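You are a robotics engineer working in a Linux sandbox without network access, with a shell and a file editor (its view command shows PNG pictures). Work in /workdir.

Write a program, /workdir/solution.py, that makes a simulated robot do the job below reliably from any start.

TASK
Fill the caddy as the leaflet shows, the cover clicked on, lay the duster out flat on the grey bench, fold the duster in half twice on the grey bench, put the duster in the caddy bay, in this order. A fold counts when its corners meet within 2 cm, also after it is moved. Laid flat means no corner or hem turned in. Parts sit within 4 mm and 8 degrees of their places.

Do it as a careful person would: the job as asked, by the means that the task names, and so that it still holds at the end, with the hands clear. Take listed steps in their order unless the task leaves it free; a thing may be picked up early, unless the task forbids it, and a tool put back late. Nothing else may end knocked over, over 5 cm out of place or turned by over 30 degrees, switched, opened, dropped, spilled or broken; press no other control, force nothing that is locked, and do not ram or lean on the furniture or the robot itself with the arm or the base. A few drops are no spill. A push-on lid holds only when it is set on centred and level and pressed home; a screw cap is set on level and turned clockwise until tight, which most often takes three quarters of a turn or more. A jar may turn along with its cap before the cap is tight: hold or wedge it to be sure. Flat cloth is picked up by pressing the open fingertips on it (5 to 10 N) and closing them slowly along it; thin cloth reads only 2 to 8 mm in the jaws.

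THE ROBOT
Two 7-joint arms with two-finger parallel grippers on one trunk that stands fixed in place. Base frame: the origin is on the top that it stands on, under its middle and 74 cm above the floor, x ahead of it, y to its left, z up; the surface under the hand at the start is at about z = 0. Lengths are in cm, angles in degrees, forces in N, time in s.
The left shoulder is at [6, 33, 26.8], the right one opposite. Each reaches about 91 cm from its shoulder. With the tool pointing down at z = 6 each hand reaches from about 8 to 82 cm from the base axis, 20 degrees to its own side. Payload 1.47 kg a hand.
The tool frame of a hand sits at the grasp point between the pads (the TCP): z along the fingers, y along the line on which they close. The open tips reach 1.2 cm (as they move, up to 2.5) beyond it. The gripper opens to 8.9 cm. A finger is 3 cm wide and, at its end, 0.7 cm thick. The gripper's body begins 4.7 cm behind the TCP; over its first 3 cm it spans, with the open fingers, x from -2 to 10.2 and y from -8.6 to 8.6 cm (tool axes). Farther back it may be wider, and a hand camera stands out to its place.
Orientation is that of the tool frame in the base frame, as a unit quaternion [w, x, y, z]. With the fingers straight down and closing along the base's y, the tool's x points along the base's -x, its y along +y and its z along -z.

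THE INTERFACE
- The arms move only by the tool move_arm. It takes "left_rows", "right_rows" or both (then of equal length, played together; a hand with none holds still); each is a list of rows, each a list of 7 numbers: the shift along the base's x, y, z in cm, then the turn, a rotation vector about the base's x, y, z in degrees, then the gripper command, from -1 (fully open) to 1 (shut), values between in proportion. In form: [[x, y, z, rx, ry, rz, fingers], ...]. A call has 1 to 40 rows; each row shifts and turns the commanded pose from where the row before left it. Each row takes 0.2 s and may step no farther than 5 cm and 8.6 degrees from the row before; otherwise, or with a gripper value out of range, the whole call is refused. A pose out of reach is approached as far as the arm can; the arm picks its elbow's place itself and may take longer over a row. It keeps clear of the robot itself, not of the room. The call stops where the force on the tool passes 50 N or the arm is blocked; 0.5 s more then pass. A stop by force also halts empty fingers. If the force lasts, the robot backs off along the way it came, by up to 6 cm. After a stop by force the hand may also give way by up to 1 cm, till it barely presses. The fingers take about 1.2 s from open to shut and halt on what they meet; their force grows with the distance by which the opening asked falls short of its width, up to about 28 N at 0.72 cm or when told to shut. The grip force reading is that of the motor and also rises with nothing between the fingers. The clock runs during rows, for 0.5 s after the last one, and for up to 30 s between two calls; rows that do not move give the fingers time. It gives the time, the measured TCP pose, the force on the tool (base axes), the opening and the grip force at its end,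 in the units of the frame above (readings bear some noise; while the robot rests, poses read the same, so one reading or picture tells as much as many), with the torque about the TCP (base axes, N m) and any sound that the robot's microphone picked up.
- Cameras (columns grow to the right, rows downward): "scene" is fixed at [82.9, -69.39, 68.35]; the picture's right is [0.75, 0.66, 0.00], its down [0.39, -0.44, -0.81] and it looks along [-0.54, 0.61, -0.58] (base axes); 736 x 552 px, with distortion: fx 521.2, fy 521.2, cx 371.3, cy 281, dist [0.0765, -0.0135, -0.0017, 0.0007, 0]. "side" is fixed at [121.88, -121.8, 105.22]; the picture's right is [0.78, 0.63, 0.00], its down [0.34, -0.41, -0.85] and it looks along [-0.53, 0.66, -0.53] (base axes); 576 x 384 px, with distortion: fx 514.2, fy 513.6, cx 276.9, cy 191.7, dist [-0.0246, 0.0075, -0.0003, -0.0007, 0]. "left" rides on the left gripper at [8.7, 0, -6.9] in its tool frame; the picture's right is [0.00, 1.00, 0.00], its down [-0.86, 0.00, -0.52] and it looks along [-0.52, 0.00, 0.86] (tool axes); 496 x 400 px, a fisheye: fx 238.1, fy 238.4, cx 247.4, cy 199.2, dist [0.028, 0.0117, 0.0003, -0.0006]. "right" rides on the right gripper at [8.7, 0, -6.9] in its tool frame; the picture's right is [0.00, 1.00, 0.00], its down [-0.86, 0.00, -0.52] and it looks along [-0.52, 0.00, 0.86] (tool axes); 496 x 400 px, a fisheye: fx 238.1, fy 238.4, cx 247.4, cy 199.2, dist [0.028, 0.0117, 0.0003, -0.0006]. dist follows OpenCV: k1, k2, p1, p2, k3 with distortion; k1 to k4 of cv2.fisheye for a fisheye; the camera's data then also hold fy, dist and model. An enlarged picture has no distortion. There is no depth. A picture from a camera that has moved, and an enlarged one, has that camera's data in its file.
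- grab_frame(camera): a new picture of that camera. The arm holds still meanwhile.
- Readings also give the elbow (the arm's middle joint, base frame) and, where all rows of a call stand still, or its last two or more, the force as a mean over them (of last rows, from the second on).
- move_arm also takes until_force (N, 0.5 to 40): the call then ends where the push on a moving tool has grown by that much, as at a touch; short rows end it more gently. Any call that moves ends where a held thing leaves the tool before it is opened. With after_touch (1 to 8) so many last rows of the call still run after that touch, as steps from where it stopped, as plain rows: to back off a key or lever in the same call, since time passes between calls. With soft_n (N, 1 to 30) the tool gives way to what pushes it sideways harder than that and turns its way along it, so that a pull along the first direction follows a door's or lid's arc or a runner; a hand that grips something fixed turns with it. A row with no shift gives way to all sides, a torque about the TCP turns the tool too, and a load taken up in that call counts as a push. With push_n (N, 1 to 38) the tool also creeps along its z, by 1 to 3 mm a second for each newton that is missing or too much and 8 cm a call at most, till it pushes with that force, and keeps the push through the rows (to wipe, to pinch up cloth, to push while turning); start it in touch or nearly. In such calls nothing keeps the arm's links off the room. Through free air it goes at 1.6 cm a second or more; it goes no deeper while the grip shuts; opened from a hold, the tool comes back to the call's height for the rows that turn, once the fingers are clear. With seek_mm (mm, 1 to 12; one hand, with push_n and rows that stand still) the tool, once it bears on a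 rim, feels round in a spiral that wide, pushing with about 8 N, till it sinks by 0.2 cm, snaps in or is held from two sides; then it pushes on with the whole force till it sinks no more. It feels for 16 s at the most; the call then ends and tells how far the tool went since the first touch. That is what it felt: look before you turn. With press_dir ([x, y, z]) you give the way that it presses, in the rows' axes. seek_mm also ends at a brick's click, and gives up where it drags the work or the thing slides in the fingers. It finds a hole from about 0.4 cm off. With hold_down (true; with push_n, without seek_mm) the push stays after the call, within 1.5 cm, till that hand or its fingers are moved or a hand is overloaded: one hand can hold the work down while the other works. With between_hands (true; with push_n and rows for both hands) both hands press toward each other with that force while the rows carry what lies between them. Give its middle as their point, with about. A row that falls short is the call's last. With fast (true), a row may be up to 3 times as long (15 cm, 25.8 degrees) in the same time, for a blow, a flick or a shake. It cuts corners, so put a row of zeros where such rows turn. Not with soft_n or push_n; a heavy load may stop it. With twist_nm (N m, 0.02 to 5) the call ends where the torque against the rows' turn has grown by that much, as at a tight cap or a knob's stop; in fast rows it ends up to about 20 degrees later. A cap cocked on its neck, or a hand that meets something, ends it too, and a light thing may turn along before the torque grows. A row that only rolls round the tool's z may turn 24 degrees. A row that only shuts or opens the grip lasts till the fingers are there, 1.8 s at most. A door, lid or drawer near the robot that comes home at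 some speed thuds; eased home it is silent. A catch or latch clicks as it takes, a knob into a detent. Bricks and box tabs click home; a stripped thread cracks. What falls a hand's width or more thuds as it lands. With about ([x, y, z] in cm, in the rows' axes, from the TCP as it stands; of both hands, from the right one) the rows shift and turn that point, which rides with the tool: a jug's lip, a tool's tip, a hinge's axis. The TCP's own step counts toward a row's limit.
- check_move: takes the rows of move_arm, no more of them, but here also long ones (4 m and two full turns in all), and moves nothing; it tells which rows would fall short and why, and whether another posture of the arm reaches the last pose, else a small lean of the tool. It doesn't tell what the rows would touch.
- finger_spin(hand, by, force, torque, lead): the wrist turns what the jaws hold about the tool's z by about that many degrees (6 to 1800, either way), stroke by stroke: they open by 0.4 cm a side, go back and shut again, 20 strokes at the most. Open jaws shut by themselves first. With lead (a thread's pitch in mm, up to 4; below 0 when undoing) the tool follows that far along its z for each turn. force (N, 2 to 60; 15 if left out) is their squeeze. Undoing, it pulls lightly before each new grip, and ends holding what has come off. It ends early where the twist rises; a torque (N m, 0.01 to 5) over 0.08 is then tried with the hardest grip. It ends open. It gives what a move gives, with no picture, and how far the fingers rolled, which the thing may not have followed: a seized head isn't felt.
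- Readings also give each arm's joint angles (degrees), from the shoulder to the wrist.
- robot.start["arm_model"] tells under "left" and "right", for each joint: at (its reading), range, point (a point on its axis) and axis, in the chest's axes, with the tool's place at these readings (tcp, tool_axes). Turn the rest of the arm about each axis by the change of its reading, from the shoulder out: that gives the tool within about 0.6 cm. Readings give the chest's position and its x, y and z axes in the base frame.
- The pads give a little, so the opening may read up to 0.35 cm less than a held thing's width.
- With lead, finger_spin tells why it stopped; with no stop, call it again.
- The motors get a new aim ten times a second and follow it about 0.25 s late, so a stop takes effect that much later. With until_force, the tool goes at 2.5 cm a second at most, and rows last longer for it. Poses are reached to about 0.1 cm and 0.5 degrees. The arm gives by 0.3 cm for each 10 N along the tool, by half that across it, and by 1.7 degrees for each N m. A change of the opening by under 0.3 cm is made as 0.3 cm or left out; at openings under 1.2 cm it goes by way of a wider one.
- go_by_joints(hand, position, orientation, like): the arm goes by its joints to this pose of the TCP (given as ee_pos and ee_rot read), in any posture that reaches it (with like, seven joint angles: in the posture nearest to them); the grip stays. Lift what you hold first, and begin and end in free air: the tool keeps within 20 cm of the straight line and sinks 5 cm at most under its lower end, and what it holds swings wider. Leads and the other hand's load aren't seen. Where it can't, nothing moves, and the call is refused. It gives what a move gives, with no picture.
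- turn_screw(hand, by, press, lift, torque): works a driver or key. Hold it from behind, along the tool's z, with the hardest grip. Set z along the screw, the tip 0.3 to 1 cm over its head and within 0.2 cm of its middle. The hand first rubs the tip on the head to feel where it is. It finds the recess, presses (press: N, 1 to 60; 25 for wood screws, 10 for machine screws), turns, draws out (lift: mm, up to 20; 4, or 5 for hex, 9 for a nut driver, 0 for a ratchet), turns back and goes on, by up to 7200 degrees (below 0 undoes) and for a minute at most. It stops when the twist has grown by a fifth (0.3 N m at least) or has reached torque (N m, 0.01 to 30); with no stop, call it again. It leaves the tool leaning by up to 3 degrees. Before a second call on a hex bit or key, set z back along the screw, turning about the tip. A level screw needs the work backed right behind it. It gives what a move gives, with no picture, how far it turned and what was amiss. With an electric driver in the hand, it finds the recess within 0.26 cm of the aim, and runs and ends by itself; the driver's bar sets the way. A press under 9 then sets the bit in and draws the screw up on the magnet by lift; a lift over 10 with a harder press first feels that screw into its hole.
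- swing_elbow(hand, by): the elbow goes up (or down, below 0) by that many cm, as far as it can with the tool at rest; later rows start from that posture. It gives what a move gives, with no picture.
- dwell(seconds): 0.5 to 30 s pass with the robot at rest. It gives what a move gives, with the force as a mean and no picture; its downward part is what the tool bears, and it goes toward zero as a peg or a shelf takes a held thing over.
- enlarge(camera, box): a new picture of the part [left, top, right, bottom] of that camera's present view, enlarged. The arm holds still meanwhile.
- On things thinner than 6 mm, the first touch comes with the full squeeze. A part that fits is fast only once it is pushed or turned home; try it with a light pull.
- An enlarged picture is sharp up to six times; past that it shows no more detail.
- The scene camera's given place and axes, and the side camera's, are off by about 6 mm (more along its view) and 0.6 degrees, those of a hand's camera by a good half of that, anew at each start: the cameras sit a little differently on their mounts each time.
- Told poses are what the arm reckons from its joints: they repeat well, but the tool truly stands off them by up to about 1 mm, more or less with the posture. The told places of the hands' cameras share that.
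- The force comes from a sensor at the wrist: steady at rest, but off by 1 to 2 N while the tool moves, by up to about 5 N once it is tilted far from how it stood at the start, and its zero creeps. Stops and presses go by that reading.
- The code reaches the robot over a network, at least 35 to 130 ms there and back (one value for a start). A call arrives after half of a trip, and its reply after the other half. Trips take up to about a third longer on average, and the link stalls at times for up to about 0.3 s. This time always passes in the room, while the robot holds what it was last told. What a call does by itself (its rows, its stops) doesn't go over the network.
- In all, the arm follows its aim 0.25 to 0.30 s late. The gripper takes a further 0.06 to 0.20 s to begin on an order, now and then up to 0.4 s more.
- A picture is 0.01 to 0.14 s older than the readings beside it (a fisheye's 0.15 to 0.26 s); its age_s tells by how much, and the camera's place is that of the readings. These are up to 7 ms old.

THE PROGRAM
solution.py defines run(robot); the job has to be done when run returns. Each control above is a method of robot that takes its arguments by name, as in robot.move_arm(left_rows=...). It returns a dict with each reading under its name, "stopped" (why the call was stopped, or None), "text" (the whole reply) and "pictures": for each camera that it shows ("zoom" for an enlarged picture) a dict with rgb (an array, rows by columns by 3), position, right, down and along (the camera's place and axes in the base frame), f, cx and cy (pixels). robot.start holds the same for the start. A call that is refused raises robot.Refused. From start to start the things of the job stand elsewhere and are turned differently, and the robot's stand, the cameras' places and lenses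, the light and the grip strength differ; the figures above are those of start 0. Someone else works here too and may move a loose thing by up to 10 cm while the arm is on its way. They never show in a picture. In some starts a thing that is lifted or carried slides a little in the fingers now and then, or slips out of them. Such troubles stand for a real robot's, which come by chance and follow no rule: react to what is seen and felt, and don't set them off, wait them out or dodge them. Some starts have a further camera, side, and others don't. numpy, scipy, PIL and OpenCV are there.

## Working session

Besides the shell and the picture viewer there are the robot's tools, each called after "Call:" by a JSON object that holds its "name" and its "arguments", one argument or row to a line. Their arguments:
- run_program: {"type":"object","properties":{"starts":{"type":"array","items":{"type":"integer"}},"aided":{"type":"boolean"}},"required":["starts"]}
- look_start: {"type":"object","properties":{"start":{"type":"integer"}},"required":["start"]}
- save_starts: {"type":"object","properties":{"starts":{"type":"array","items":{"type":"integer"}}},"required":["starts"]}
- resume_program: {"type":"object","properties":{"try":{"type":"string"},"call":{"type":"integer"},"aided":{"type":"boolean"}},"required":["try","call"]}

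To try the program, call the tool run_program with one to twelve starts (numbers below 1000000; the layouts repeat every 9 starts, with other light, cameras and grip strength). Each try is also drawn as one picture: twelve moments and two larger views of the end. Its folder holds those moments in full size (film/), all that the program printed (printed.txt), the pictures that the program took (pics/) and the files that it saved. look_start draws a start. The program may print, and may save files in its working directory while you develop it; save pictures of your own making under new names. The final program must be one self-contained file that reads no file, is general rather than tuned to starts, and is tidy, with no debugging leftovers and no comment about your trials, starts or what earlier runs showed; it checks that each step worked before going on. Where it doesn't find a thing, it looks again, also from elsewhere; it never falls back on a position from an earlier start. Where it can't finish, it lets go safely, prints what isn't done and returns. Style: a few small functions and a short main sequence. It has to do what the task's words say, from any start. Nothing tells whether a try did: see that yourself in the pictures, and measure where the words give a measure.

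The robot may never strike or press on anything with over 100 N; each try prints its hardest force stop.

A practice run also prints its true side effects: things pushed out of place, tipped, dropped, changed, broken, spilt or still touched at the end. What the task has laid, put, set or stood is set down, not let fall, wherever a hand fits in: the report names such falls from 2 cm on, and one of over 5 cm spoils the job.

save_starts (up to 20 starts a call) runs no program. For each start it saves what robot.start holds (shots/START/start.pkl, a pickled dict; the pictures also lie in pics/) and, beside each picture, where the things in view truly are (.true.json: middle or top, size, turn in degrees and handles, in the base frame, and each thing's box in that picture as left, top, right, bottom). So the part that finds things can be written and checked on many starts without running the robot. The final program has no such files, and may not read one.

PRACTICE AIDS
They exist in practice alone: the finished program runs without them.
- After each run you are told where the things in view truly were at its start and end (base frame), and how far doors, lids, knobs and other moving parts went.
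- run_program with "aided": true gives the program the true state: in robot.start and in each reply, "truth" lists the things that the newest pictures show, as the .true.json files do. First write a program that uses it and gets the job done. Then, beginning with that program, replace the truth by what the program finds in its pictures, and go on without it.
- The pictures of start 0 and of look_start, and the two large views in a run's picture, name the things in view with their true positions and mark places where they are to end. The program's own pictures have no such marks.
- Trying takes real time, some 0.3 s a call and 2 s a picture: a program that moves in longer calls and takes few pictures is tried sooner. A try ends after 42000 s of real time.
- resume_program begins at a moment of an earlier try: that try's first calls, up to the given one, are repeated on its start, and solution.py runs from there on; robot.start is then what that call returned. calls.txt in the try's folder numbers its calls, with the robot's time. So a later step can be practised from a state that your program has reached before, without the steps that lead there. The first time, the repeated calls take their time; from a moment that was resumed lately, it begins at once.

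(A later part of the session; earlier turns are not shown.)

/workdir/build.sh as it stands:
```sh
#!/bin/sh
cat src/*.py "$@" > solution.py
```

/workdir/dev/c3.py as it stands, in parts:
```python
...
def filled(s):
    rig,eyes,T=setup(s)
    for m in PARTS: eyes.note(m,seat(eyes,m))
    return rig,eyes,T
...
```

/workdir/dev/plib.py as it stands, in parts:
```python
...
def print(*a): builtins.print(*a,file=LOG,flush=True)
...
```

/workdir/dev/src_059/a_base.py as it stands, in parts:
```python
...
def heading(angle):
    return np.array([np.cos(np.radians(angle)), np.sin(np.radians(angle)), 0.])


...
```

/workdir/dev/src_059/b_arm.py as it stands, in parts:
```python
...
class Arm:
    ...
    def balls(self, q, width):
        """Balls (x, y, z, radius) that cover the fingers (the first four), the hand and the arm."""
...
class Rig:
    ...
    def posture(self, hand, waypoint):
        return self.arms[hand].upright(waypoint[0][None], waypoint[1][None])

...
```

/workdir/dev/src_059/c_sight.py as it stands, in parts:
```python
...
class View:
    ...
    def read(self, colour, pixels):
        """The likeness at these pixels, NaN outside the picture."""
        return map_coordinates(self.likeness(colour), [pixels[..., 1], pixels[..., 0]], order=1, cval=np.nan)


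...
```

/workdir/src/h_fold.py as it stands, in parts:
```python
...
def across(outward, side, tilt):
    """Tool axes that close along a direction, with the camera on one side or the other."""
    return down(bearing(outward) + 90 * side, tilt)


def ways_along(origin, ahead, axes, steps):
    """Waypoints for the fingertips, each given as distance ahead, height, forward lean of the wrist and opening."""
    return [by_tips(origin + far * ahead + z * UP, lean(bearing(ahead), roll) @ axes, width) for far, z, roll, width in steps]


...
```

```bash
cd /workdir && cat src/c_sight.py src/d_things.py src/e_eyes.py
```

```text
# ---------------------------------------------------------------- pictures

# Hue, its spread and the least strength of each colour, after balancing on the grey bench.
COLOURS = {'red': (0, 11, .33), 'orange': (20, 8.5, .35), 'wood': (33, 7, .18), 'yellow': (46, 9, .3),
           'green': (148, 26, .04), 'teal': (179, 13, .23), 'blue': (203, 12, .27)}


class View:
    """A hand camera's picture. The fix is that camera's shift and turn on its mount."""

    def __init__(self, picture, hand, fix):
        self.picture, self.hand, self.fix = picture, hand, fix
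        self.origin = np.array(picture['position'])
        self.axes = np.array([picture['right'], picture['down'], picture['along']])
        rgb = cv2.GaussianBlur(picture['rgb'].astype(np.float32), (0, 0), .8) + 4
        grey = rgb[(rgb.min(2) > .7 * rgb.max(2)) & (rgb.max(2) > 40)]
        if len(grey):
            rgb /= np.median(grey / grey.mean(1, keepdims=True), axis=0)
        self.rgb, self.maps = rgb, {}

    def local(self, points):
        return ((points - self.origin) @ self.axes.T - self.fix[:3]) @ turn(self.fix[3:], 1)

    def project(self, points):
        ray, picture = self.local(points), self.picture
        scale = 1 / np.maximum(ray[..., 2], 1e-3)
        if picture.get('model') == 'fisheye':
            aside = np.hypot(ray[..., 0], ray[..., 1]) + 1e-9
            angle = np.arctan2(aside, ray[..., 2])
            scale = angle * np.polyval([*picture['dist'][::-1], 1], angle ** 2) / aside
        focus = picture['f'], picture.get('fy', picture['f'])
        return ray[..., :2] * scale[..., None] * focus + (picture['cx'], picture['cy'])

    def likeness(self, colour):
        """A picture that is higher by about 1 where it has this colour."""
        if colour not in self.maps:
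            red, green, blue = np.moveaxis(self.rgb, 2, 0)
            if colour == 'white':
                self.maps[colour] = 3.5 * np.log(self.rgb.min(2)) - np.clip(11 * np.log(green / red), 0, 1)
            elif colour == 'dark':
                self.maps[colour] = np.clip(1.6 * np.log(np.median(green) / self.rgb.max(2)) - .8, 0, 1)
            elif colour == 'felt':
                self.maps[colour] = -2.2 * np.log(self.rgb.max(2)) - 2 * self.likeness('red')
            else:
                hue, spread, strength = COLOURS[colour]
                tint = (red - (green + blue) / 2 + .866j * (green - blue)) / self.rgb.max(2) / np.exp(1j * np.radians(hue))
                self.maps[colour] = (np.clip(tint.real / strength - .5, 0, 1)
                                     * np.clip(2.5 - 2 * np.abs(np.angle(tint, deg=True)) / spread, 0, 1))
        return self.maps[colour]

    def read(self, colour, pixels):
        """The likeness at these pixels, NaN outside the picture."""
        return map_coordinates(self.likeness(colour), [pixels[..., 1], pixels[..., 0]], order=1, cval=np.nan)


class Piece:
    """A convex solid of one colour, in the frame of the thing that it belongs to."""

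    def __init__(self, colour, points):
        self.colour, self.points, self.hull = colour, np.array(points), ConvexHull(points)
        self.middle = self.points.mean(0)

    def outline(self, eye):
        """Evenly spaced points on the outline that the eye sees, and its outward normals."""
        front = self.hull.equations @ [*eye, 1] > 0
        facet, corner = np.nonzero(front[:, None] & ~front[self.hull.neighbors])
        start, end = (self.points[self.hull.simplices[facet, corner - k]] for k in (1, 2))
        normals = np.cross(end - start, start - eye)
        lengths = np.linalg.norm(normals, axis=1) / np.linalg.norm(start - eye, axis=1)
        normals = unit(normals * np.sign((normals * (start - self.middle)).sum(1, keepdims=True)))
        marks = np.r_[0, np.cumsum(lengths)]
        count = int(12 * np.sqrt(marks[-1]))
        share, edge = np.modf(np.interp((np.arange(count) + .5) * marks[-1] / count, marks, np.arange(len(marks))))
        edge = edge.astype(int)
        return start[edge] + share[:, None] * (end - start)[edge], normals[edge]

    def met(self, eye, points):
        """How far along the ray to each point it enters this piece (1 at the point, inf if never)."""
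        near, far = self.hull.equations @ [*eye, 1], np.c_[points, np.ones(len(points))] @ self.hull.equations.T
        share = near / (near - far + 1e-12)
        enter, leave = np.where(near > far, share, -np.inf).max(1), np.where(near > far, np.inf, share).min(1)
        return np.where(enter < leave, enter, np.inf)


def barrel(colour, *rings, x=0, y=0):
    return Piece(colour, [radius * heading(a) + (x, y, z) for radius, z in rings for a in range(0, 360, 15)])


def block(colour, length, width, low, high, x=0, y=0):
    return Piece(colour, list(product((x - length / 2, x + length / 2), (y - width / 2, y + width / 2), (low, high))))


def edges(view, pieces, pose, span):
    """Looks across a thing's outline, span cm each way, for the edges in the picture.

    Gives the outline's points and normals, the edges' offsets from them, and how clear the edges are.
    """
    p, axes = pose
    eye, found = (view.origin - p) @ axes, []
    step = max(.025, .6 * np.linalg.norm(eye) / view.picture['f'], span / 25)
    count = int(np.ceil(span / step))
    offsets = step * np.arange(-count - 3, count + 4)
    for piece in pieces:
        points, normals = piece.outline(eye)
        seen = np.ones(len(points), bool)
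        for other in pieces:
            if other is not piece:
                seen &= other.met(eye, points + .15 * normals) > (9 if other.colour == piece.colour else .985)
        points, normals = p + points[seen] @ axes.T, normals[seen] @ axes.T
        line = view.read(piece.colour, view.project(points[:, None] + offsets[:, None] * normals[:, None]))
        drop = sum(weight * (line[:, 3 - k:-3 - k] - line[:, 3 + k:][:, :2 * count + 1])
                   for k, weight in ((1, .25), (2, .45), (3, .3)))
        best = np.argmax(np.nan_to_num(drop) * (1 - .4 * (offsets[3:-3] / offsets[-4]) ** 2), 1)
        found.append(np.c_[points, normals, offsets[3:-3][best], np.clip(drop[np.arange(len(best)), best], 0, 1)])
    found = np.concatenate(found)
    found = found[np.isfinite(found[:, 7])]
    return found[:, :3], found[:, 3:6], found[:, 6], found[:, 7]


def fit(views, pieces, pose, loose, spans, fixes=()):
    """Moves a pose, and the cameras' fixes if given, till the outlines lie on the pictures' edges.

    loose tells how freely it may shift along and turn about x, y and z. Gives the pose and a score up to 1.
    """
    p, axes = pose
    slack = np.r_[loose, [.3, .3, .3, .35, .35, .35] * len(fixes)]
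    moved = np.r_[np.zeros(6), np.ravel(fixes)]
    for span in spans:
        rows, gaps, weights = [], [], []
        centre = p + axes @ pieces[0].middle
        for view in views:
            points, normals, offsets, clear = edges(view, pieces, (p, axes), span)
            levers = np.radians(np.cross(points - centre, normals))
            camera = -np.c_[normals @ view.axes.T, np.radians(np.cross(points - view.origin, normals)) @ view.axes.T]
            rows.append(np.hstack([normals, levers] + [camera * (fix is view.fix) for fix in fixes]))
            gaps.append(offsets)
            weights.append(clear ** 2)
        rows, gaps, weights = map(np.concatenate, (rows, gaps, weights))
        change, noise = np.zeros(len(slack)), .05 + span / 4
        for _ in range(5):
            trust = weights / (noise ** 2 + (gaps - rows @ change) ** 2) / 5
            change = np.linalg.solve((rows.T * trust) @ rows + np.diag(slack ** -2.), (rows.T * trust) @ gaps - moved / slack ** 2)
        moved += change
        axes = turn(change[3:6], 1) @ axes
        p = centre + change[:3] - axes @ pieces[0].middle
        for k, fix in enumerate(fixes, 1):
            fix[:] = moved[6 * k:6 * k + 6]
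    clear = np.concatenate([edges(view, pieces, (p, axes), spans[-1] / 2)[3] for view in views])
    return (p, axes), clear.sum() / max(len(clear), 20)


def spots(views, piece, around, radius, heights):
    """The places where two views agree on a patch of a piece's colour and size, each with its long direction."""
    size = np.median(np.ptp(piece.points, axis=0)) / 2
    step = np.clip(size / 2.5, .3, 1.5)
    across = np.arange(-radius, radius, step)
    grid = np.stack(np.meshgrid(around[0] + across, around[1] + across, heights, indexing='ij'), -1)
    cuts = np.array([view.read(piece.colour, view.project(grid)) for view in views])
    seen = np.isfinite(cuts)
    cuts = np.where(seen, cuts, np.median(cuts[seen]) if seen.any() else 0)
    inner, outer = (gaussian_filter(cuts, (0, k * size / step, k * size / step, 0)) for k in (.5, 1.3))
    votes, shared = np.sort((inner - outer) * seen, 0)[-2], np.sort(cuts, 0)[-2]
    while votes.max() > .08:
        best = np.unravel_index(votes.argmax(), votes.shape)
        away = grid - grid[best]
        distance = np.linalg.norm(away, axis=3)
        patch = away[(distance < np.ptp(piece.points, axis=0).max() * .8) & (shared > shared[best] - .5)]
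        yield grid[best], bearing(np.linalg.eigh(np.cov(patch[:, :2].T, bias=True))[1][:, 1])
        votes[distance < 2.5 * size] = 0

# ---------------------------------------------------------------- things

def marker(colour):
    """The cap, and as much of the barrel as shows above a socket."""
    return [barrel(colour, (.68, 7.4), (.68, 11.1), (.5, 11.25)), barrel('white', (.66, 3.4), (.66, 7.4))]


# Each thing stands on its frame's origin, and is looked for by its first piece.
SHAPES = {
    'caddy': [block('teal', 28.05, 20.05, 0, .6), block('teal', 20.1, 20.1, 0, 2.55, x=4.05),
              barrel('teal', (2.42, .6), (2.42, 3.9), x=-10, y=6.85),
              barrel('orange', (1.1, .6), (1.1, 4.05), x=-8, y=1.2)],
    'board': [block('wood', 8.4, 2.9, .9, 3.75, x=4.3, y=5), block('green', 20, 20, .2, .9)],
    'bottle': [barrel('blue', (1.87, 0), (1.87, 8.25), (1.3, 8.55)), barrel('white', (1.1, 8.55), (1.1, 9.8), (.67, 11.4))],
    'cover': [barrel('white', (1.45, 3.3), (1.45, 3.35))],
    'black marker': marker('dark'),
    'orange marker': marker('orange'),
    'eraser': [block('red', 6.9, 3.55, .7, 3.15), block('felt', 6.9, 3.5, 0, .7)],
}
# The ways in which a thing can lie besides upright, as turns about its x and y.
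TUMBLES = {'bottle': [(0, 90)], 'black marker': [(0, 90)], 'orange marker': [(0, 90)],
           'eraser': [(90, 0), (180, 0), (0, 90)]}
# The score from which a fit counts.
SURE = {'caddy': .55, 'board': .45, 'bottle': .5, 'cover': .82, 'black marker': .53, 'orange marker': .53, 'eraser': .47}
FLAT = (3, 3, .01, .01, .01, 20)
LEVEL = (2, 2, 2, .01, .01, 20)
FREE = (2, 2, 2, 20, 20, 20)


def find(views, name, around, radius):
    """The pose of a thing that best fits the views, and its score."""
    pieces, best = SHAPES[name], (None, 0)
    spans = np.geomspace(max(np.ptp(piece.points) for piece in pieces) / 4 + .3, .2, 7)
    fixed = name in ('caddy', 'board')
    heights = pieces[0].middle[2:] if fixed else np.arange(.7, 13)
    for place, long_way in islice(spots(views, pieces[0], around, radius, heights), 12 if pieces[0].colour == 'dark' else 5):
        for tumble, yaw, loose in product([(0, 0)] + TUMBLES.get(name, []), (long_way, long_way + 180),
                                          [FLAT] if fixed else [LEVEL, FREE]):
            axes = turn(UP, yaw) @ turn((*tumble, 0), 1)
            pose, score = fit(views, pieces, (place - axes @ pieces[0].middle, axes), loose, spans)
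            if min((pose[0] + piece.points @ pose[1].T)[:, 2].min() for piece in pieces) < -.7:
                continue
            if score - .04 * (loose is FREE) > best[1]:
                best = pose, score - .04 * (loose is FREE)
    return best


def posts_of(name, pose):
    """Posts that cover a thing."""
    for piece in SHAPES[name]:
        points = pose[0] + piece.points @ pose[1].T
        ways = np.linalg.eigh(np.cov(points[:, :2].T))[1]
        radius, length = np.ptp(points[:, :2] @ ways, axis=0) / 2
        if points[:, 2].max() > 1:
            for along in np.linspace(radius - length, length - radius, round(2 * length / radius - 1)):
                yield *points.mean(0)[:2] + along * ways[:, 1], radius, points[:, 2].max()


class Eyes:
    """Looks with the hands' cameras, and keeps the poses of the things found."""

    def __init__(self, rig):
        self.rig, self.poses, self.looks = rig, {}, 0
        self.duster, self.trailed, self.areas = np.array([30., 0, 0]), np.zeros(3), []
        self.fix = {h: np.zeros(6) for h in HANDS}
        self.first = {h: (rig.pose(h), self.shoot(h)) for h in HANDS}

    def shoot(self, hand, target=None, span=None):
        """The hand camera's whole view, or an enlarged one of span cm round a target."""
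        if span is None:
            return View(self.rig.robot.grab_frame(camera=hand)['pictures'][hand], hand, self.fix[hand])
        (then, first), now = self.first[hand], self.rig.pose(hand)
        point, size = then[0] + then[1] @ now[1].T @ (target - now[0]), np.array(first.rgb.shape[1::-1])
        half = min(first.picture['f'] * np.arctan(span / 2 / np.linalg.norm(point - first.origin)), size[1] / 2 - 10)
        middle = np.clip(first.project(point), half, size - 1 - half)
        box = np.r_[middle - half, middle + half].astype(int).tolist()
        return View(self.rig.robot.enlarge(camera=hand, box=box)['pictures']['zoom'], hand, self.fix[hand])

    def look(self, target, span=None, count=2, hands=HANDS, distance=38):
        """Views of a place from different sides, and from others at each call."""
        views, taken, self.looks = [], [], self.looks + 1
        for _ in range(count):
            options = []
            for hand, yaw, tilt in product(hands, range(0, 360, 30), (-10, 10, 30)):
                axes = down(yaw, tilt)
                p = target - axes @ ((8.7, 0, -6.9) + distance * np.array([-.33, 0, .945]))
                cost = (sum(3 * max(0, heading(yaw) @ heading(other) + .5) for other in taken) + (tilt + 10) / 30
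                        + heading(yaw) @ heading(137 * self.looks) / 3)
                if p[0] > 12 and abs(p[1]) < 55:
                    options.append((cost, {hand: [(p, axes, OPEN)]}, hand, yaw))
            _, _, hand, yaw = self.rig.take_up(options)
            taken.append(yaw)
            views.append(self.shoot(hand, target, span))
        return views

    def note(self, name, pose):
        self.poses[name], self.rig.posts[name] = pose, list(posts_of(name, pose))

    def survey(self):
        """Finds the caddy and the board, and from the caddy's outline how the cameras sit on the hands."""
        views = [view for hand, y in zip(HANDS, (20, -20))
                 for view in self.look(np.array([33, y, 0]), hands=[hand], distance=50)]
        for name in ('caddy', 'board'):
            pose, score = find(views, name, (35, 0), 65)
            if score < SURE[name] / 4:
                raise Setback(f'the {name} is not in sight')
            self.note(name, pose)
        pose = self.poses['caddy']
        views = [view for hand in HANDS for view in self.look(pose[0], 42, 3, [hand])]
        pose, score = fit(views, SHAPES['caddy'], pose, FLAT, [1.5, 1, .6, .3, .2, .15], list(self.fix.values()))
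        if score < SURE['caddy']:
            raise Setback('the caddy is not clear to see')
        self.note('caddy', pose)
        self.search('board', [], [self.poses['board'][0]])
        return True

    def spot(self, names, place):
        """Looks round a place, notes those of the things that lie there, and tells which they are."""
        views = self.look(at_height(place, 3), 36)
        fits = {name: find(views, name, place, 17) for name in names}
        found = [name for name in names if fits[name][1] > SURE[name]]
        for name in found:
            self.note(name, fits[name][0])
        return found

    def search(self, name, others, places):
        """Looks for a thing at likely places, then all over the bench."""
        grid = sorted(product((18, 38, 58), range(-40, 41, 20)), key=lambda p: np.hypot(*(p - places[0][:2])))
        for place in places * 2 + grid:
            try:
                if name in self.spot([name, *others], place):
                    return
            except (Setback, self.rig.robot.Refused):
                continue
        raise Setback(f'the {name} is not to be found')

    def review_caddy(self):
        """Looks at the caddy's seats and notes where it now stands. Gives the views."""
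        pose = self.poses['caddy']
        views = self.look(pose[0] + pose[1] @ (-8, 0, 4), 38)
        pose, score = fit(views, SHAPES['caddy'], pose, FLAT, [3, 2, 1, .6, .3, .2, .15])
        if score > SURE['caddy']:
            self.note('caddy', pose)
        else:
            self.search('caddy', [], [pose[0]])
        return views

    def confirm(self, hand, name):
        """Checks from where the hand is that a thing has stayed in its place."""
        pieces, (p, axes) = SHAPES[name], self.poses[name]
        view = self.shoot(hand, p + axes @ pieces[0].middle, 12 + np.ptp(pieces[0].points))
        pose, score = fit([view], pieces, (p, axes), FLAT, [1, .6, .3, .2])
        if score < .3 or np.linalg.norm(pose[0] - p) > .65 + .15 * self.rig.whim:
            raise Setback(f'the {name} has moved')
```

```bash
cd /workdir && cat src/f_parts.py src/g_duster.py
```

```text
# ---------------------------------------------------------------- filling the caddy

# In the leaflet's order: the grip's height on the upright part, how much of its foot the fingers leave free,
# its seat in the caddy, how deep that is, what it goes onto, and the score from which it counts as seen there.
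Part = namedtuple('Part', 'grip foot seat deep onto seen')
PARTS = {'bottle': Part(7.1, .4, (-10, 6.9, .6), 3.3, 'caddy', .5),
         'cover': Part(3.1, .3, (-10, 6.9, 9.15), 1.3, 'bottle', .6),
         'black marker': Part(9, .1, (-12.35, 1.2, .6), 3.3, 'caddy', .5),
         'orange marker': Part(9, .1, (-8, 1.2, .6), 3.3, 'caddy', .55),
         'eraser': Part(1.9, 1.5, (-9.9, -5.6, .6), 1, 'caddy', .63)}
# What shows of a part in its seat.
SEATED = {**SHAPES, 'eraser': [block('red', 6.9, 3.55, 1.2, 3.15)]}
TILTS = sorted({side * tilt for side in (1, -1) for tilt in (0, 20, 35, 45, 55, 65, 90, 110, 135, 160)})
STILL = [0] * 7
GRIPPED = .8


def seat(eyes, name):
    p, axes = eyes.poses['caddy']
    return p + axes @ PARTS[name].seat, axes @ turn(UP, 90)


def slant(axes):
    """The angle in radians by which the z of some axes is off straight down."""
    return np.arccos(np.clip(-axes[2, 2], -1, 1))


def depth(name, axes, point):
    """How far a part that is turned so reaches below one of its points."""
    return max(point @ axes[2], *(((point - piece.points) @ axes[2]).max() for piece in SHAPES[name]))


def passes(rig, name, feet, reach):
    """Whether a part whose foot takes this way clears all that stands about."""
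    way = np.concatenate([np.linspace(*leg, 40) for leg in zip(feet, feet[1:])])
    posts = np.array([post for other, posts in rig.posts.items() if other != name for post in posts])
    aside = np.linalg.norm(way[:, None, :2] - posts[:, :2], axis=2) - posts[:, 2]
    return not ((aside < reach + .8) & (way[:, 2:] < posts[:, 3] + .5)).any()


def grasps(name, start, end, grip):
    """The ways to hold a part that is turned so at the start and the end: tool axes in its frame, TCP and width."""
    for yaw, tilt in product(range(0, 360, 90 if name == 'eraser' else 15), TILTS):
        hold = down(yaw, tilt)
        ups = start[2] @ hold, end[2] @ hold
        if ups[0][2] < -.6 and ups[1][2] < -.4 and max(abs(ups[0][1]), abs(ups[1][1])) < (.4 if name == 'eraser' else .2):
            width = round(np.ptp(SHAPES[name][0].points @ hold[:, 1]), 1)
            deepest = min((PARTS[name].foot + 1.5 * abs(up[0]) - depth(name, axes, grip)) / up[2]
                          for up, axes in zip(ups, (start, end)))
            yield hold, grip - max(tip_length(width) - deepest, 0) * hold[:, 2], width


def transfers(rig, name, pose, goal, spins):
    """The strokes that could take a part from a pose to a goal, which may be spun about its own axis."""
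    body, upright = SHAPES[name][0], min(pose[1][2, 2], goal[1][2, 2]) > .9
    grip = PARTS[name].grip * UP if upright else body.middle
    for (hold, tcp, width), level in product(grasps(name, pose[1], goal[1], grip), (9, 15)):
        first, start = pose[1] @ hold, pose[0] + pose[1] @ tcp
        back, opening = first[:, 2] / first[2, 2], min(width + 1.7, OPEN)
        hanging = max(depth(name, axes, tcp) for _, axes in (pose, goal))
        lifted = start + 4 * UP
        high = lifted + max(level + hanging - lifted[2], 0) * back
        feet = np.array([lifted, high, at_height(goal[0] + goal[1] @ tcp, high[2])]) - (pose[1] @ tcp if upright else hanging * UP)
        if not passes(rig, name, feet[1 - upright:], np.ptp(body.points[:, :2]) / 2 if upright else hanging + 2):
            continue
        pick = [(start + rise * back, first, opening) for rise in (max(HOVER - start[2], 9), 5.5, 0)]
        for hand, spin in product(HANDS, spins):
            axes = goal[1] @ turn(UP, spin)
            end, last = goal[0] + axes @ tcp, axes @ hold
            swing = Rotation.from_matrix(last @ first.T).magnitude()
            path = pick + [(lifted, first, width), (high, first, width), (at_height(end, high[2]), last, width),
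                           (end, last, width), (end - 6 * last[:, 2], last, opening)]
            if swing < 3:
                yield 1.6 * slant(first) + .8 * slant(last) + swing / 3 + level / 20 + width, {hand: path}, hand


def rests(rig, eyes, name):
    """Free places on the board and in the bay, and the poses in which a part could be put down there."""
    body = SHAPES[name][0]
    tumbles = [(0, 90)] if 'marker' in name else [(0, 0), (0, 90)] + [(0, -90), (90, 0), (-90, 0)] * (name == 'eraser')
    places = ('board', (-4, -4, .9)), ('board', (4, -4, .9)), ('caddy', (6, 0, .6))
    for tumble, (thing, place), yaw in product(tumbles, places, range(0, 360, 45)):
        place, axes = eyes.poses[thing][0] + eyes.poses[thing][1] @ place, turn(UP, yaw) @ turn((*tumble, 0), 1)
        if thing == 'caddy' or passes(rig, name, [place, place], 4):
            yield place + depth(name, axes, body.middle) * UP - axes @ body.middle, axes


def plan_transfer(rig, eyes, name, ignore):
    """The strokes that take a part to its seat or else to a rest from where it can get there, and where they take it."""
    (p, axes), goal = eyes.poses[name], seat(eyes, name)
    spins = range(0, 360, 180 if name == 'eraser' else 30)
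    if name != 'eraser' and axes[2, 2] < .9:
        axes = turn(UP, bearing(axes[:, 2])) @ lean(0, 180 - np.degrees(slant(axes)))
    options = list(transfers(rig, name, (p, axes), goal, spins))
    if rig.choose(options, ignore):
        return options, None
    for rest in rests(rig, eyes, name):
        options = list(transfers(rig, name, (p, axes), rest, [0]))
        if rig.choose(options, ignore) and rig.choose(transfers(rig, name, rest, goal, spins), ignore):
            return options, rest
    raise Setback(f'no safe way to take the {name}')


def pick(rig, eyes, name, hand, path):
    """Closes the fingers on a part, looking on the way whether it's still there. Gives the rest of the path."""
    _, near, grasp, *onward = path
    eyes.confirm(hand, name)
    rig.move({hand: [near]})
    eyes.confirm(hand, name)
    rig.move({hand: [grasp]}, .5, until_force=5)
    short = (rig.pose(hand)[0] - grasp[0]) @ grasp[1]
    if np.linalg.norm(short) > 1.3:
        raise Setback(f'the fingers met something above the {name}')
    rig.grip([hand], 0)
    if abs(rig.width(hand) - onward[0][2]) > .6:
        raise Setback(f'the {name} is not in the fingers')
    return [(p + short[2] * axes[:, 2], axes, 0) for p, axes, _ in (grasp, *onward)]


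def lower(rig, hand, waypoint):
    """Lowers a part till it bears. Tells whether that is at the waypoint."""
    p, axes, _ = waypoint
    for force in (4, 6):
        rig.move({hand: [(p - 1.5 * UP, axes, 0)]}, .4, GRIPPED, until_force=force)
        if rig.pose(hand)[0][2] < p[2] + .5:
            return True
    return False


def insert(rig, name, hand, waypoint):
    """Lowers a part into its seat. Where it bears on the rim it feels for the hole, at need also from either side."""
    p, axes, _ = waypoint
    for aside in np.outer((0, .45, -.45), np.cross(axes[:, 1], UP)):
        rig.move({hand: [(at_height(p + aside, rig.pose(hand)[0][2]), axes, 0)]}, least=GRIPPED)
        if not lower(rig, hand, (p + aside, axes, 0)):
            rig.play({hand: [STILL] * 3}, push_n=10, seek_mm=5, press_dir=[0, 0, -1])
        if rig.pose(hand)[0][2] < p[2] + .6 * PARTS[name].deep:
            return
        rig.play({hand: [[0, 0, 1.5, 0, 0, 0, 0]]})
    raise Setback(f'the {name} does not go in')


def transfer(rig, eyes, name):
    """Takes a part to its seat; if it can't get there, it is put back."""
    ignore = name, 'caddy', PARTS[name].onto
    options, rest = plan_transfer(rig, eyes, name, ignore)
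    _, stroke, hand = rig.take_up(options, ignore)
    grasp, lifted, high, over, placed, _ = pick(rig, eyes, name, hand, stroke[hand])
    try:
        rig.move({hand: [lifted, high, over]}, least=GRIPPED)
        rig.sounds = ''
        if rest:
            lower(rig, hand, placed)
        else:
            if over[1][2, 2] < -.8:
                eyes.confirm(hand, 'caddy')
            insert(rig, name, hand, placed)
    except Setback:
        if rig.width(hand) > GRIPPED:
            p, axes, _ = rig.pose(hand)
            rig.move({hand: [(at_height(p, high[0][2]), axes, 0), high, lifted]}, least=GRIPPED)
            lower(rig, hand, grasp)
        raise
    rig.grip([hand], stroke[hand][-1][2])
    rig.move({hand: stroke[hand][-1:]})
    eyes.note(name, rest or seat(eyes, name))
    if rest:
        raise Setback(f'the {name} needs another grip')


def press_cover(rig, eyes):
    """Presses on the cover with the shut fingertips, ever harder, unless or until it is heard to snap on."""
    def clicked():
        return rig.sounds.rfind('snap') > rig.sounds.rfind('pop')

    if clicked():
        return
    top = seat(eyes, 'cover')[0] + 3.4 * UP
    options = []
    for hand, yaw, tilt in product(HANDS, range(0, 360, 30), (0, 15)):
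        axes = down(yaw, tilt)
        tips = top + 1.5 * np.sign(tilt) * axes[:, 0]
        options.append((tilt / 5, {hand: [by_tips(tips + rise * UP, axes, 0) for rise in (7, 1)]}, hand))
    _, stroke, hand = rig.take_up(options, ignore=('cover', 'bottle'))
    eyes.confirm(hand, 'caddy')
    rig.move(stroke)
    for force in (10, 18, 26, 33, 38):
        if not clicked():
            rig.play({hand: [STILL] * 8}, push_n=force, press_dir=[0, 0, -1])
    rig.rise()
    if not clicked() or not seated(eyes, 'cover'):
        raise Setback('the cover has not clicked on')


def seated(eyes, name):
    """Looks whether a part is in its seat."""
    views = eyes.review_caddy()
    pose, score = fit(views, SEATED[name], seat(eyes, name), LEVEL, [.6, .4, .25, .15])
    return score > PARTS[name].seen and np.abs(pose[0] - seat(eyes, name)[0]).max() < .5


def stow(rig, eyes, name):
    """Puts one part in its seat and looks whether it is there. On a later go it first looks where it has got to."""
    again = rig.whim > 0
    under_hand = min((rig.pose(hand)[0] for hand in HANDS), key=lambda p: p[2])
    if not (again and seated(eyes, name)):
        if again or name not in eyes.poses:
            places = [eyes.poses[thing][0] for thing in (name, 'board', 'caddy') if thing in eyes.poses]
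            eyes.search(name, list(PARTS)[list(PARTS).index(name) + 1:], [under_hand] * again + places)
        transfer(rig, eyes, name)
        if not seated(eyes, name):
            raise Setback(f'the {name} is not in its seat')
    eyes.note(name, seat(eyes, name))
    if name == 'cover':
        press_cover(rig, eyes)
    return True


# ---------------------------------------------------------------- seeing the duster

SIDE = 29.6
PITCH = .25


def evenly(points):
    """Points PITCH cm apart round a closed line."""
    points = np.vstack([points, points[:1]])
    marks = np.r_[0, np.cumsum(np.linalg.norm(np.diff(points, axis=0), axis=1))]
    return np.stack([np.interp(np.arange(0, marks[-1], PITCH), marks, values) for values in points.T], 1)


def trace(views, around, radius, level):
    """The outline, seen from above, of the largest yellow patch that the views agree on at a level."""
    across = np.arange(-radius, radius, radius / 250)
    grid = np.stack(np.meshgrid(around[0] + across, around[1] + across, [level]), -1)[:, :, 0]
    cuts = []
    for view in views:
        ray = view.local(grid)
        above_fingers = ray[..., 1] < .16 * ray[..., 2]
        cuts.append(np.where(above_fingers, view.read('yellow', view.project(grid)), np.nan))
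    mask = (np.fmin.reduce(cuts) > .5) & (np.isfinite(cuts).sum(0) > 1)
    lines = cv2.findContours(mask.astype(np.uint8), cv2.RETR_EXTERNAL, cv2.CHAIN_APPROX_NONE)[0]
    line = max(lines, key=cv2.contourArea, default=[])
    if len(line) * radius / 250 < SIDE:
        return None
    return evenly(gaussian_filter(grid[line[::-1, 0, 1], line[::-1, 0, 0]] * (1, 1, 0), (1, 0), mode='wrap'))


def middle(outline):
    return (outline.min(0) + outline.max(0)) / 2


def see_duster(eyes, level):
    """The duster's outline, counter-clockwise, and the views. It is looked for where it was last, then all over."""
    for place in [eyes.duster, eyes.duster, (30, 0, 0), (35, 30, 0), (30, -30, 0)]:
        for _ in range(3):
            views = eyes.look(np.array(place), 52, 3, distance=48)
            outline = trace(views, place, 30, level)
            if outline is None:
                break
            seen_whole = np.linalg.norm(outline - place, axis=1).max() < 25
            place = eyes.duster = middle(outline)
            if seen_whole:
                return outline, views
    raise Setback('the duster is not to be found')


def box_of(outline, along):
    """The corners of the quadrangle that an outline follows, and how far it strays from it.

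    They run counter-clockwise; the side from the first to the second is the one that faces along the direction.
    """
    corners = np.c_[cv2.boxPoints(cv2.minAreaRect(outline[:, :2].astype(np.float32))), np.zeros(4)]
    corners = np.roll(corners, -np.argmax(unit(corners + np.roll(corners, -1, 0) - 2 * corners.mean(0)) @ along), 0)
    for band in (2, 1):
        sides = []
        for start, end in zip(corners, np.roll(corners, -1, 0)):
            way = unit(end - start)
            share, off = (outline - start) @ way / np.linalg.norm(end - start), (outline - start) @ np.cross(way, UP)
            near = outline[(np.abs(share - .5) < .45) & (np.abs(off) < band), :2]
            if len(near) < 10:
                return corners, np.inf
            dx, dy, x, y = cv2.fitLine(near, cv2.DIST_HUBER, .2, .01, .01)[:, 0]
            sides.append(np.cross((x, y, 1), (x + dx, y + dy, 1)))
        corners = np.cross(np.roll(sides, 1, 0), sides)
        corners = corners / corners[:, 2:] * (1, 1, 0)
    apart = np.linalg.norm(evenly(corners)[:, None] - outline, axis=2)
    return corners, max(apart.min(0).max(), apart.min(1).max())


def creasing(views, corners):
    """How strongly dark lines, as of a hem that is turned back, show on top of the twice folded duster."""
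    shares = np.linspace(0, 1, 150)[:, None]
    grid = np.linspace(corners[0] + shares * (corners[1] - corners[0]), corners[3] + shares * (corners[2] - corners[3]), 150)
    strengths = []
    for view in views:
        columns, rows = view.project(grid + 2.5 * UP).T
        shade = map_coordinates(np.log(view.rgb[..., :2].sum(2)), [rows, columns], order=1, mode='nearest')
        strengths.append(np.percentile((gaussian_filter(shade, 3.5) - gaussian_filter(shade, 1))[25:-25, 25:-25], 99.5))
    return np.median(strengths)


def tips_of(outline):
    """The outline's pointed places: how like a corner each is, where it is, and the ways that its edges run."""
    def edges_at(length):
        return [unit(np.roll(outline, k * int(length / PITCH), 0) - outline) for k in (-1, 1)]

    def angles(length):
        ahead, behind = edges_at(length)
        return np.degrees(np.arctan2(np.cross(ahead, behind)[:, 2], (ahead * behind).sum(1))) % 360

    sharp, wide, ways = angles(1), angles(3), edges_at(4.5)
    blend = (sharp + wide) / 2
    for k in np.nonzero((blend == minimum_filter1d(blend, int(5 / PITCH), mode='wrap')) & (blend < 145))[0]:
        yield -(abs(sharp[k] - 95) + abs(wide[k] - 90)) / 40, outline[k], [way[k] for way in ways]


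def lanes(eyes):
    """The best free squares between the things on the bench: cost, middle and direction away from the robot."""
    rims, found = {}, []
    for name, piece in (('caddy', SHAPES['caddy'][0]), ('board', SHAPES['board'][1])):
        p, axes = eyes.poses[name]
        rims[name] = evenly(p + piece.points[[0, 2, 6, 4]] @ axes.T)[::4] * (1, 1, 0)
    for name, feet in (('bases', [(*arm.shoulder[:2], 7) for arm in eyes.rig.arms.values()]), ('mast', MAST)):
        rims[name] = np.array([(x, y, 0) + r * heading(a) for x, y, r, *_ in feet for a in range(0, 360, 30)])
    bench = ConvexHull(np.vstack(list(rims.values()))[:, :2]).equations
    middles = np.array(list(product(range(15, 60), range(-30, 31), [0.])))
    for yaw in bearing(eyes.poses['caddy'][1][:, 0]) + np.arange(0, 360, 7.5):
        if heading(yaw)[0] < .45:
            continue
        axes = turn(UP, yaw)
        room = {name: np.abs((rim - middles[:, None]) @ axes).max(2).min(1) - SIDE / 2 for name, rim in rims.items()}
        over = (middles[:, :2] @ bench[:, :2].T + bench[:, 2] + np.abs(bench[:, :2] @ axes[:2]).sum(1) * SIDE / 2).max(1)
        cost = np.maximum(over - 3, 0) + sum(weight * np.maximum(wish - room[name], 0) for name, wish, weight in (
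            ('board', 1, 3), ('caddy', .5, 3), ('caddy', 1.5, 1), ('caddy', 6, .1), ('bases', 16, .4), ('mast', 12, .2)))
        found.append((cost.min(), middles[cost.argmin()], heading(yaw)))
    return sorted(found, key=lambda lane: lane[0])[:8]
```

```bash
cd /workdir && cat dev/spy.py dev/cspy.py dev/mock.py; cat dev/ev4.py; cat dev/s17.py; cat q.txt
```

```text
# ---- dev spy
import builtins, pickle, time
np.set_printoptions(precision=2,suppress=True,linewidth=200)
_LOG=open('log.txt','w'); _RIG=[]; _VIEWS=[]
def note(*a): builtins.print('[%.0f #%d]'%(_RIG[0].now['t'],_N[0]) if _RIG else '',*a,file=_LOG,flush=True)
def print(*a): note('PRINT',*a); builtins.print(*a)
_N=[0]
def _wrap(owner,name,show):
    f=owner[name] if isinstance(owner,dict) else getattr(owner,name)
    def g(*a,**k):
        r=f(*a,**k); show(r,*a,**k); return r
    if isinstance(owner,dict): owner[name]=g
    else: setattr(owner,name,g)
class _Robot:
    def __init__(s,r): s._r=r; s.start=r.start; s.Refused=r.Refused
    def __getattr__(s,n):
        def f(**k):
            _N[0]+=1
            try: x=getattr(s._r,n)(**k)
            except s.Refused as e: note('REFUSED',n,{a:np.round(b,1).tolist() if a!='hand' else b for a,b in k.items() if 'rows' not in a},str(e)[:100]); raise
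            s.last=x
            ex=[l[:160] for l in x['text'].split('\n') if not l.startswith(('t:','left_','right_','chest','hardest','head pan','stops so','stopped','left joints','right joints'))] if n in('move_arm','go_by_joints') else []
            if n in('move_arm','go_by_joints') and (x['stopped'] or ex or len([a for a in k if 'rows' not in a]) and n=='move_arm'):
                note(' ',n,{a:b for a,b in k.items() if 'rows' not in a and n=='move_arm'},*[f"{h[0]} {np.array(x[h+'_ee_pos'])} F{np.array(x[h+'_force']).round(1)} w{x[h+'_grip_width']}" for h in HANDS if h+'_rows' in k or k.get('hand')==h],(x['stopped'] or '')[:60],*ex)
            return x
        return f
_wrap(Rig,'__init__',lambda r,s,*a:_RIG.append(s))
_IN=[0]
_find=find
def find(views,name,*a):
    _IN[0]=1; r=_find(views,name,*a); _IN[0]=0
    note('find',name,r[0] and r[0][0],r[0] and 'yaw %.0f up %.2f'%(bearing(r[0][1][:,0]),r[0][1][2,2]),'%.2f'%r[1]); return r
_wrap(globals(),'fit',lambda r,views,pieces,pose,*a:_IN[0] or note('fit',len(views),[n for n in SHAPES if SHAPES[n] is pieces or SEATED[n] is pieces],r[0][0]-pose[0],'%.2f'%r[1]))
_wrap(Eyes,'shoot',lambda v,s,h,*a:_VIEWS.append(dict(n=_N[0],hand=h,pic=v.picture,fix=v.fix.copy(),truth=s.rig.robot.last.get('truth'),poses=dict(s.poses))))
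_wrap(Rig,'choose',lambda r,s,*a,**k:r and len(next(iter(r[1].values())))>1 and note('chose %.2f'%r[0],list(r[1]),'room',s.margins([r[1]],*a[1:],**k)))
_run=run
def run(robot):
    t0=time.time()
    try: _run(_Robot(robot))
    finally:
        note('END real %.0f'%(time.time()-t0)); pickle.dump(_VIEWS,open('views.pkl','wb'))

# ---- dev cloth spy
_P={}
def _truth():
    for t in _RIG[0].robot.last.get('truth') or []:
        if t['name']=='duster': return t
def _rel(t):
    c=np.array(t['own_corners']); D=np.linalg.norm(c[:,None,:2]-c[:,:2],axis=2)
    return 'open %.2f top %.1f '%(t['lies_open'],t['top_z'])+str(c.round(1).tolist()).replace(' ','')+' d '+str(np.sort(D[np.triu_indices(4,1)]).round(1))
def _saw(r,*a):
    t=_truth(); _VIEWS[-1]['outline']=r[0]
    note('SEE',t and _rel(t))
_wrap(globals(),'see_duster',_saw)
_wrap(globals(),'box_of',lambda r,*a:note('BOX',str(r[0][:,:2].round(1).tolist()).replace(' ',''),'stray %.1f'%r[1]))
for _n in ('spread','fold_once','fold_again','carry'): _wrap(globals(),_n,lambda r,*a,n=_n:note('DID',n))
def _who(p):
    t=_truth()
    if not t: return '?'
    d=np.linalg.norm(np.array(t['own_corners'])*(1,1,0)-p,axis=1); return 'c%d:%.1f'%(d.argmin(),d.min())
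_wrap(globals(),'hem_ends',lambda G,rig,outline:note('TIPS',*['%.1f %s'%(s,_who(p)) for s,p,_ in tips_of(outline)]))
_wrap(globals(),'spreads',lambda o,rig,sq,tips:note('TRY',*[_who(t[1]) for t in tips],len(o)))
_EV=[]
def _ev(kind,**k): _EV.append(dict(kind=kind,n=_N[0],par={a:globals()[a] for a in _P.get('names',())},**k)); pickle.dump(_EV,open('events.pkl','wb'))
_pinch=pinch
def pinch(rig,stroke,layers):
    t=_truth()
    try: _pinch(rig,stroke,layers)
    finally: _ev('pinch',layers=layers,stroke=stroke,truth=t,w={h:rig.width(h) for h in stroke},pose={h:rig.pose(h) for h in stroke})
_wrap(globals(),'see_duster',lambda r,*a:_ev("see",outline=r[0],truth=_truth()))
_wrap(globals(),'creasing',lambda r,*a:note('CREASE %.3f'%r))
for _n in ('fold_once','fold_again','carry'): _wrap(globals(),_n,lambda r,*a:_ev('lay',r=r,stroke=[e for e in _EV if e['kind']=='pinch'][-1]['stroke']))
def resume_from(path):
    def fill(rig,eyes):
        D=pickle.load(open(path,'rb'))
        for v in D: eyes.fix[v['hand']][:]=v['fix']
        for n,p in D[-1]['poses'].items(): eyes.note(n,p)
        return True
    globals()['fill_caddy']=fill
_SN=[]; _SC={}; _EYES=[]
_wrap(Eyes,'__init__',lambda r,s,*a:_EYES.append(s))
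def _jpg(rgb,w=400): return cv2.imencode('.jpg',cv2.resize(rgb[...,::-1],(w,w*rgb.shape[0]//rgb.shape[1]),interpolation=cv2.INTER_AREA))[1]
def snap(rig,tag,hands,scene=True,span=16):
    T=[rig.pose(h)[0]+2.4*rig.pose(h)[1][:,2] for h in hands]
    for h,t in zip(hands,T):
        _SN.append((tag,_N[0],h,_jpg(_EYES[0].shoot(h,t-UP,span).picture['rgb']))); _VIEWS.pop()
    if scene:
        P=rig.robot.start['pictures'].get('scene') or rig.robot.grab_frame(camera='scene')['pictures']['scene']
        d=np.mean(T,0)-P['position']; z=d@P['along']; c=np.array([P['cx']+P['f']*(d@P['right'])/z,P['cy']+P['f']*(d@P['down'])/z]); r=P['f']*(6+16*len(hands))/2/z
        c=np.clip(c,r,np.array(P['rgb'].shape[1::-1])-1-r)
        _SN.append((tag,_N[0],'scene',_jpg(rig.robot.enlarge(camera='scene',box=np.r_[c-r,c+r].astype(int).tolist())['pictures']['zoom']['rgb'],500)))
    t=_truth(); note('SNAP',tag,*[x.round(1) for x in T],t and str(np.round(t['own_corners'],1).tolist()).replace(' ',''))
    pickle.dump(_SN,open('snaps.pkl','wb'))
# kinematic stand-in for the robot: checks row limits, never touches anything
exec(open('/workdir/dev/c3.py').read())
import copy
class Mock:
    class Refused(Exception): pass
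    def __init__(s,start,hold=.45,show=False): s.start=start; s.now={k:copy.copy(v) for k,v in start.items() if k!='pictures'}; s.hold=hold; s.show=show
    def move_arm(s,**k):
        for h in HANDS:
            R=np.array(k.get(h+'_rows',[]))
            if not len(R): continue
            assert len(R)<=40 and np.isfinite(R).all() and np.linalg.norm(R[:,:3],axis=1).max()<=5 and np.linalg.norm(R[:,3:6],axis=1).max()<=8.6
            A=Rotation.from_quat(np.roll(s.now[h+'_ee_rot'],-1))
            for r in R: A=Rotation.from_rotvec(r[3:6],degrees=True)*A
            s.now[h+'_ee_pos']=list(s.now[h+'_ee_pos']+R[:,:3].sum(0)); s.now[h+'_ee_rot']=list(np.roll(A.as_quat(),1))
            s.now[h+'_grip_width']=max((1-R[-1,6])/2*OPEN,s.hold)
            if s.show and 'push_n' in k and h=='left': print('   ',k['push_n'],R[:,:3].sum(0),((1-R[:,6])/2*OPEN).round(1))
        return dict(s.now,stopped=None,text='')
    def go_by_joints(s,hand,position,orientation,like):
        s.now.update({hand+'_ee_pos':position,hand+'_ee_rot':orientation,hand+'_joint angles':like}); return dict(s.now,stopped=None,text='')
# layer offsets (u: from spine 1, v: from spine 2) relative to the bottom corner, after fold 1, fold 2 and the carry
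import sys,glob,pickle,numpy as np
for d in sorted(sum((glob.glob('runs/'+g) for g in sys.argv[1:]),[])):
    try: E=pickle.load(open(d+'/events.pkl','rb'))
    except Exception: continue
    order=None
    for i,e in enumerate(E):
        if e['kind']!='lay': continue
        p=[x for x in E[:i] if x['kind']=='pinch'][-1]; see=next((x for x in E[i:] if x['kind']=='see'),None)
        if not see or not see['truth']: continue
        T=see['truth']; c=np.array(T['own_corners']); mx=np.linalg.norm(c[:,None,:2]-c[:,:2],axis=2).max()
        show=lambda:' '.join('%4.1f,%4.1f|'%((c[k]-c[order[0]])@u,(c[k]-c[order[0]])@v) for k in order[1:])+' MAX %.1f 3D %.1f z%s w%.1f'%(mx,np.linalg.norm(c-np.roll(c,1,0),axis=1).max(),','.join('%.1f'%z for z in c[order,2]),*p['w'].values())
        if len(e['stroke'])==2:
            u=e['r']; v=np.cross(u,[0,0,1.]); o=np.argsort(-c@v); c0=np.array(p['truth']['own_corners']); on=np.cross(p['pose']['left'][0]-p['pose']['right'][0],[0,0,1.]); on*=np.sign(np.cross(e['stroke']['left'][-1][0]-e['stroke']['right'][-1][0],[0,0,1.])@-u); R,L=(x[np.argsort(-c0[x]@on)] for x in (o[:2],o[2:])); order=[*R,*L[::-1]]
            print('\n'+d[14:],*e['par'].values(),'AB'[R[1]%2],'%.1f,%.1f'%tuple(p['w'].values()),'F1 %4.1f,%4.1f %4.1f,%4.1f'%tuple((c[k[1]]-c[k[0]])@w for k in (R,L) for w in (u,v)),end='')
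        elif order and p['layers']==2: print('  F2',*e['par'].values(),show(),end='')
        elif order and p['layers']==4:
            a0=np.cross(next(iter(p['stroke'].values()))[0][1][:,1],[0,0,1.]); a1=e['r']@a0; an=np.arctan2(a1[1],a1[0])-np.arctan2(a0[1],a0[0])
            Rz=np.array([[np.cos(an),-np.sin(an),0],[np.sin(an),np.cos(an),0],[0,0,1]]); u,v=Rz@u,Rz@v
            print('  CA',*e['par'].values(),show(),'o%.2f'%T['lies_open'],end='')
print()

# ---- study: fold 1 variants from a flat state; each run takes the next line of q.txt
import glob as _g
_Q=open('/workdir/q.txt').read().strip().split('\n')
_K=max(int(d.split('/')[-1][:3]) for d in _g.glob('/workdir/runs/[0-9]*'))-int(_Q[0].split()[0])
V=dict(ins=1.5,skew=(0,0),w=4.5,off=0,lays=[(0,30,30)],force=10); V.update(eval('dict(%s)'%_Q[1+min(max(_K,0),len(_Q)-2)]))
resume_from('/workdir/runs/%s/views.pkl'%_Q[0].split()[1])
def _corners(rig):
    rig.robot.grab_frame(camera='scene'); return np.array(_truth()['own_corners'])
def tend_duster(rig,eyes,folds):
    c0=_corners(rig); C=box_of(evenly(c0[ConvexHull(c0[:,:2]).vertices]*(1,1,0)),heading(0))[0]
    _,stroke,way=rig.choose(first_folds(rig,lanes(eyes)[:1],C)); ahead=-way; u=way; v=np.cross(u,UP)
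    side={h:int((stroke[h][-1][0]-np.mean([stroke[k][-1][0] for k in HANDS],0))@v<0) for h in HANDS}
    hems=(C+np.roll(C,-1,0))/2; S={}; G={}
    for h,path in stroke.items():
        tip=path[2][0]+tip_length(PINCH)*path[2][1][:,2]; hem=hems[np.argmin(np.linalg.norm(hems-tip,axis=1))]; inw=unit(C.mean(0)-hem)
        on=np.cross(inw,UP); on*=np.sign(on@ahead); R=turn(UP,V['skew'][side[h]]); w=V['w']
        at=hem+V['ins']*inw+V['off']*on
        S[h]=ways_along(at,-R@on,R@path[0][1],[(4,18,0,w),(0,5,0,w),(0,.5,0,w),(w/2-.3,3.5,0,0)])+ways_along(at,-on,path[0][1],[(2,16,0,0)])
        end=path[8][0]+tip_length(0)*path[8][1][:,2]; G[h]=at_height(end,0)+(V['ins']-1.5)*v*(2*side[h]-1),path[5][1]
    rig.begin(S); rig.move(part(S,1,2)); rub(rig,part(S,2),V['force']); W=[rig.width(h) for h in HANDS]; rig.move(part(S,3),1.5)
    print(_Q[1+min(max(_K,0),len(_Q)-2)],np.round(W,1))
    def show(tag):
        c=_corners(rig); o=np.argsort(-c@v); R,L=(x[np.argsort(-c0[x]@ahead)] for x in (o[:2],o[2:]))
        print(tag,'AB'[R[1]%2],'R %.1f,%.1f L %.1f,%.1f'%tuple((c[k[1]]-c[k[0]])@w for k in (R,L) for w in (u,v)))
    for k,(psi,*rolls) in enumerate(V['lays']):
        P={h:ways_along(G[h][0],ahead,turn(UP,psi)@G[h][1],[(f,z,r*rolls[side[h]]/30,w) for f,z,r,w in V.get('path',HALVE)]) for h in HANDS}
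        m=rig.margins([P])[0]
        if m<-2.5: print('unsafe',psi,rolls,m); continue
        rig.move(part(P,0,1),2); snap(rig,'h%d'%k,HANDS,span=25); rig.move(part(P,1,-3),1.5); snap(rig,'l%d'%k,HANDS,span=25)
        if k+1<len(V['lays']): show((psi,*rolls)); rig.move({h:P[h][2:0:-1] for h in HANDS},2.5)
    lay(rig,part(P,-3)); show('let go')
    return True
67 063_start196
ins=4.1,skew=(20,20),lays=[(0,40,40)]
ins=4.1,skew=(-20,-20),lays=[(0,40,40)]
```

```bash
cd /workdir && cat > dev/dry11.py <<'EOF'
import os; os.makedirs('/tmp/w',exist_ok=True); os.chdir('/tmp/w')
exec(open('/workdir/dev/mock.py').read())
rig,eyes,T=filled(0)
arm=rig.arms['left']
for roll in (30,35,40,45):
  for tilt in (0,12,-12):
    for z,w in ((1.3,0),(2,3),(2.3,0),(3,3)):
        way=ways_along(np.array([40,15,0.]),heading(0),across(heading(0),1,tilt),[(0,z,roll,w)])[0]
        c,r=arm.balls(rig.posture('left',way),w); lo=(c[0,:,2]-r)[4:-3]
        print(roll,tilt,z,w,'%.1f'%lo.min(),lo.argmin()+4,end=' | ')
    print()
EOF
./build.sh; python3 dev/dry11.py
```

```text
30 0 1.3 0 4.0 5 | 30 0 2 3 4.6 5 | 30 0 2.3 0 5.0 5 | 30 0 3 3 5.6 5 | 
30 12 1.3 0 3.9 5 | 30 12 2 3 4.4 5 | 30 12 2.3 0 4.9 5 | 30 12 3 3 5.4 5 | 
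30 -12 1.3 0 3.9 5 | 30 -12 2 3 4.4 5 | 30 -12 2.3 0 4.9 5 | 30 -12 3 3 5.4 5 | 
35 0 1.3 0 3.4 5 | 35 0 2 3 3.8 5 | 35 0 2.3 0 4.4 5 | 35 0 3 3 4.8 5 | 
35 12 1.3 0 3.2 5 | 35 12 2 3 3.7 5 | 35 12 2.3 0 4.2 5 | 35 12 3 3 4.7 5 | 
35 -12 1.3 0 3.2 5 | 35 -12 2 3 3.7 5 | 35 -12 2.3 0 4.2 5 | 35 -12 3 3 4.7 5 | 
40 0 1.3 0 2.7 5 | 40 0 2 3 3.0 5 | 40 0 2.3 0 3.7 5 | 40 0 3 3 4.0 5 | 
40 12 1.3 0 2.6 5 | 40 12 2 3 2.9 5 | 40 12 2.3 0 3.6 5 | 40 12 3 3 3.9 5 | 
40 -12 1.3 0 2.6 5 | 40 -12 2 3 2.9 5 | 40 -12 2.3 0 3.6 5 | 40 -12 3 3 3.9 5 | 
45 0 1.3 0 2.0 5 | 45 0 2 3 2.2 5 | 45 0 2.3 0 3.0 5 | 45 0 3 3 3.2 5 | 
45 12 1.3 0 1.9 5 | 45 12 2 3 2.1 5 | 45 12 2.3 0 2.9 5 | 45 12 3 3 3.1 5 | 
45 -12 1.3 0 1.9 5 | 45 -12 2 3 2.1 5 | 45 -12 2.3 0 2.9 5 | 45 -12 3 3 3.1 5 | 
```

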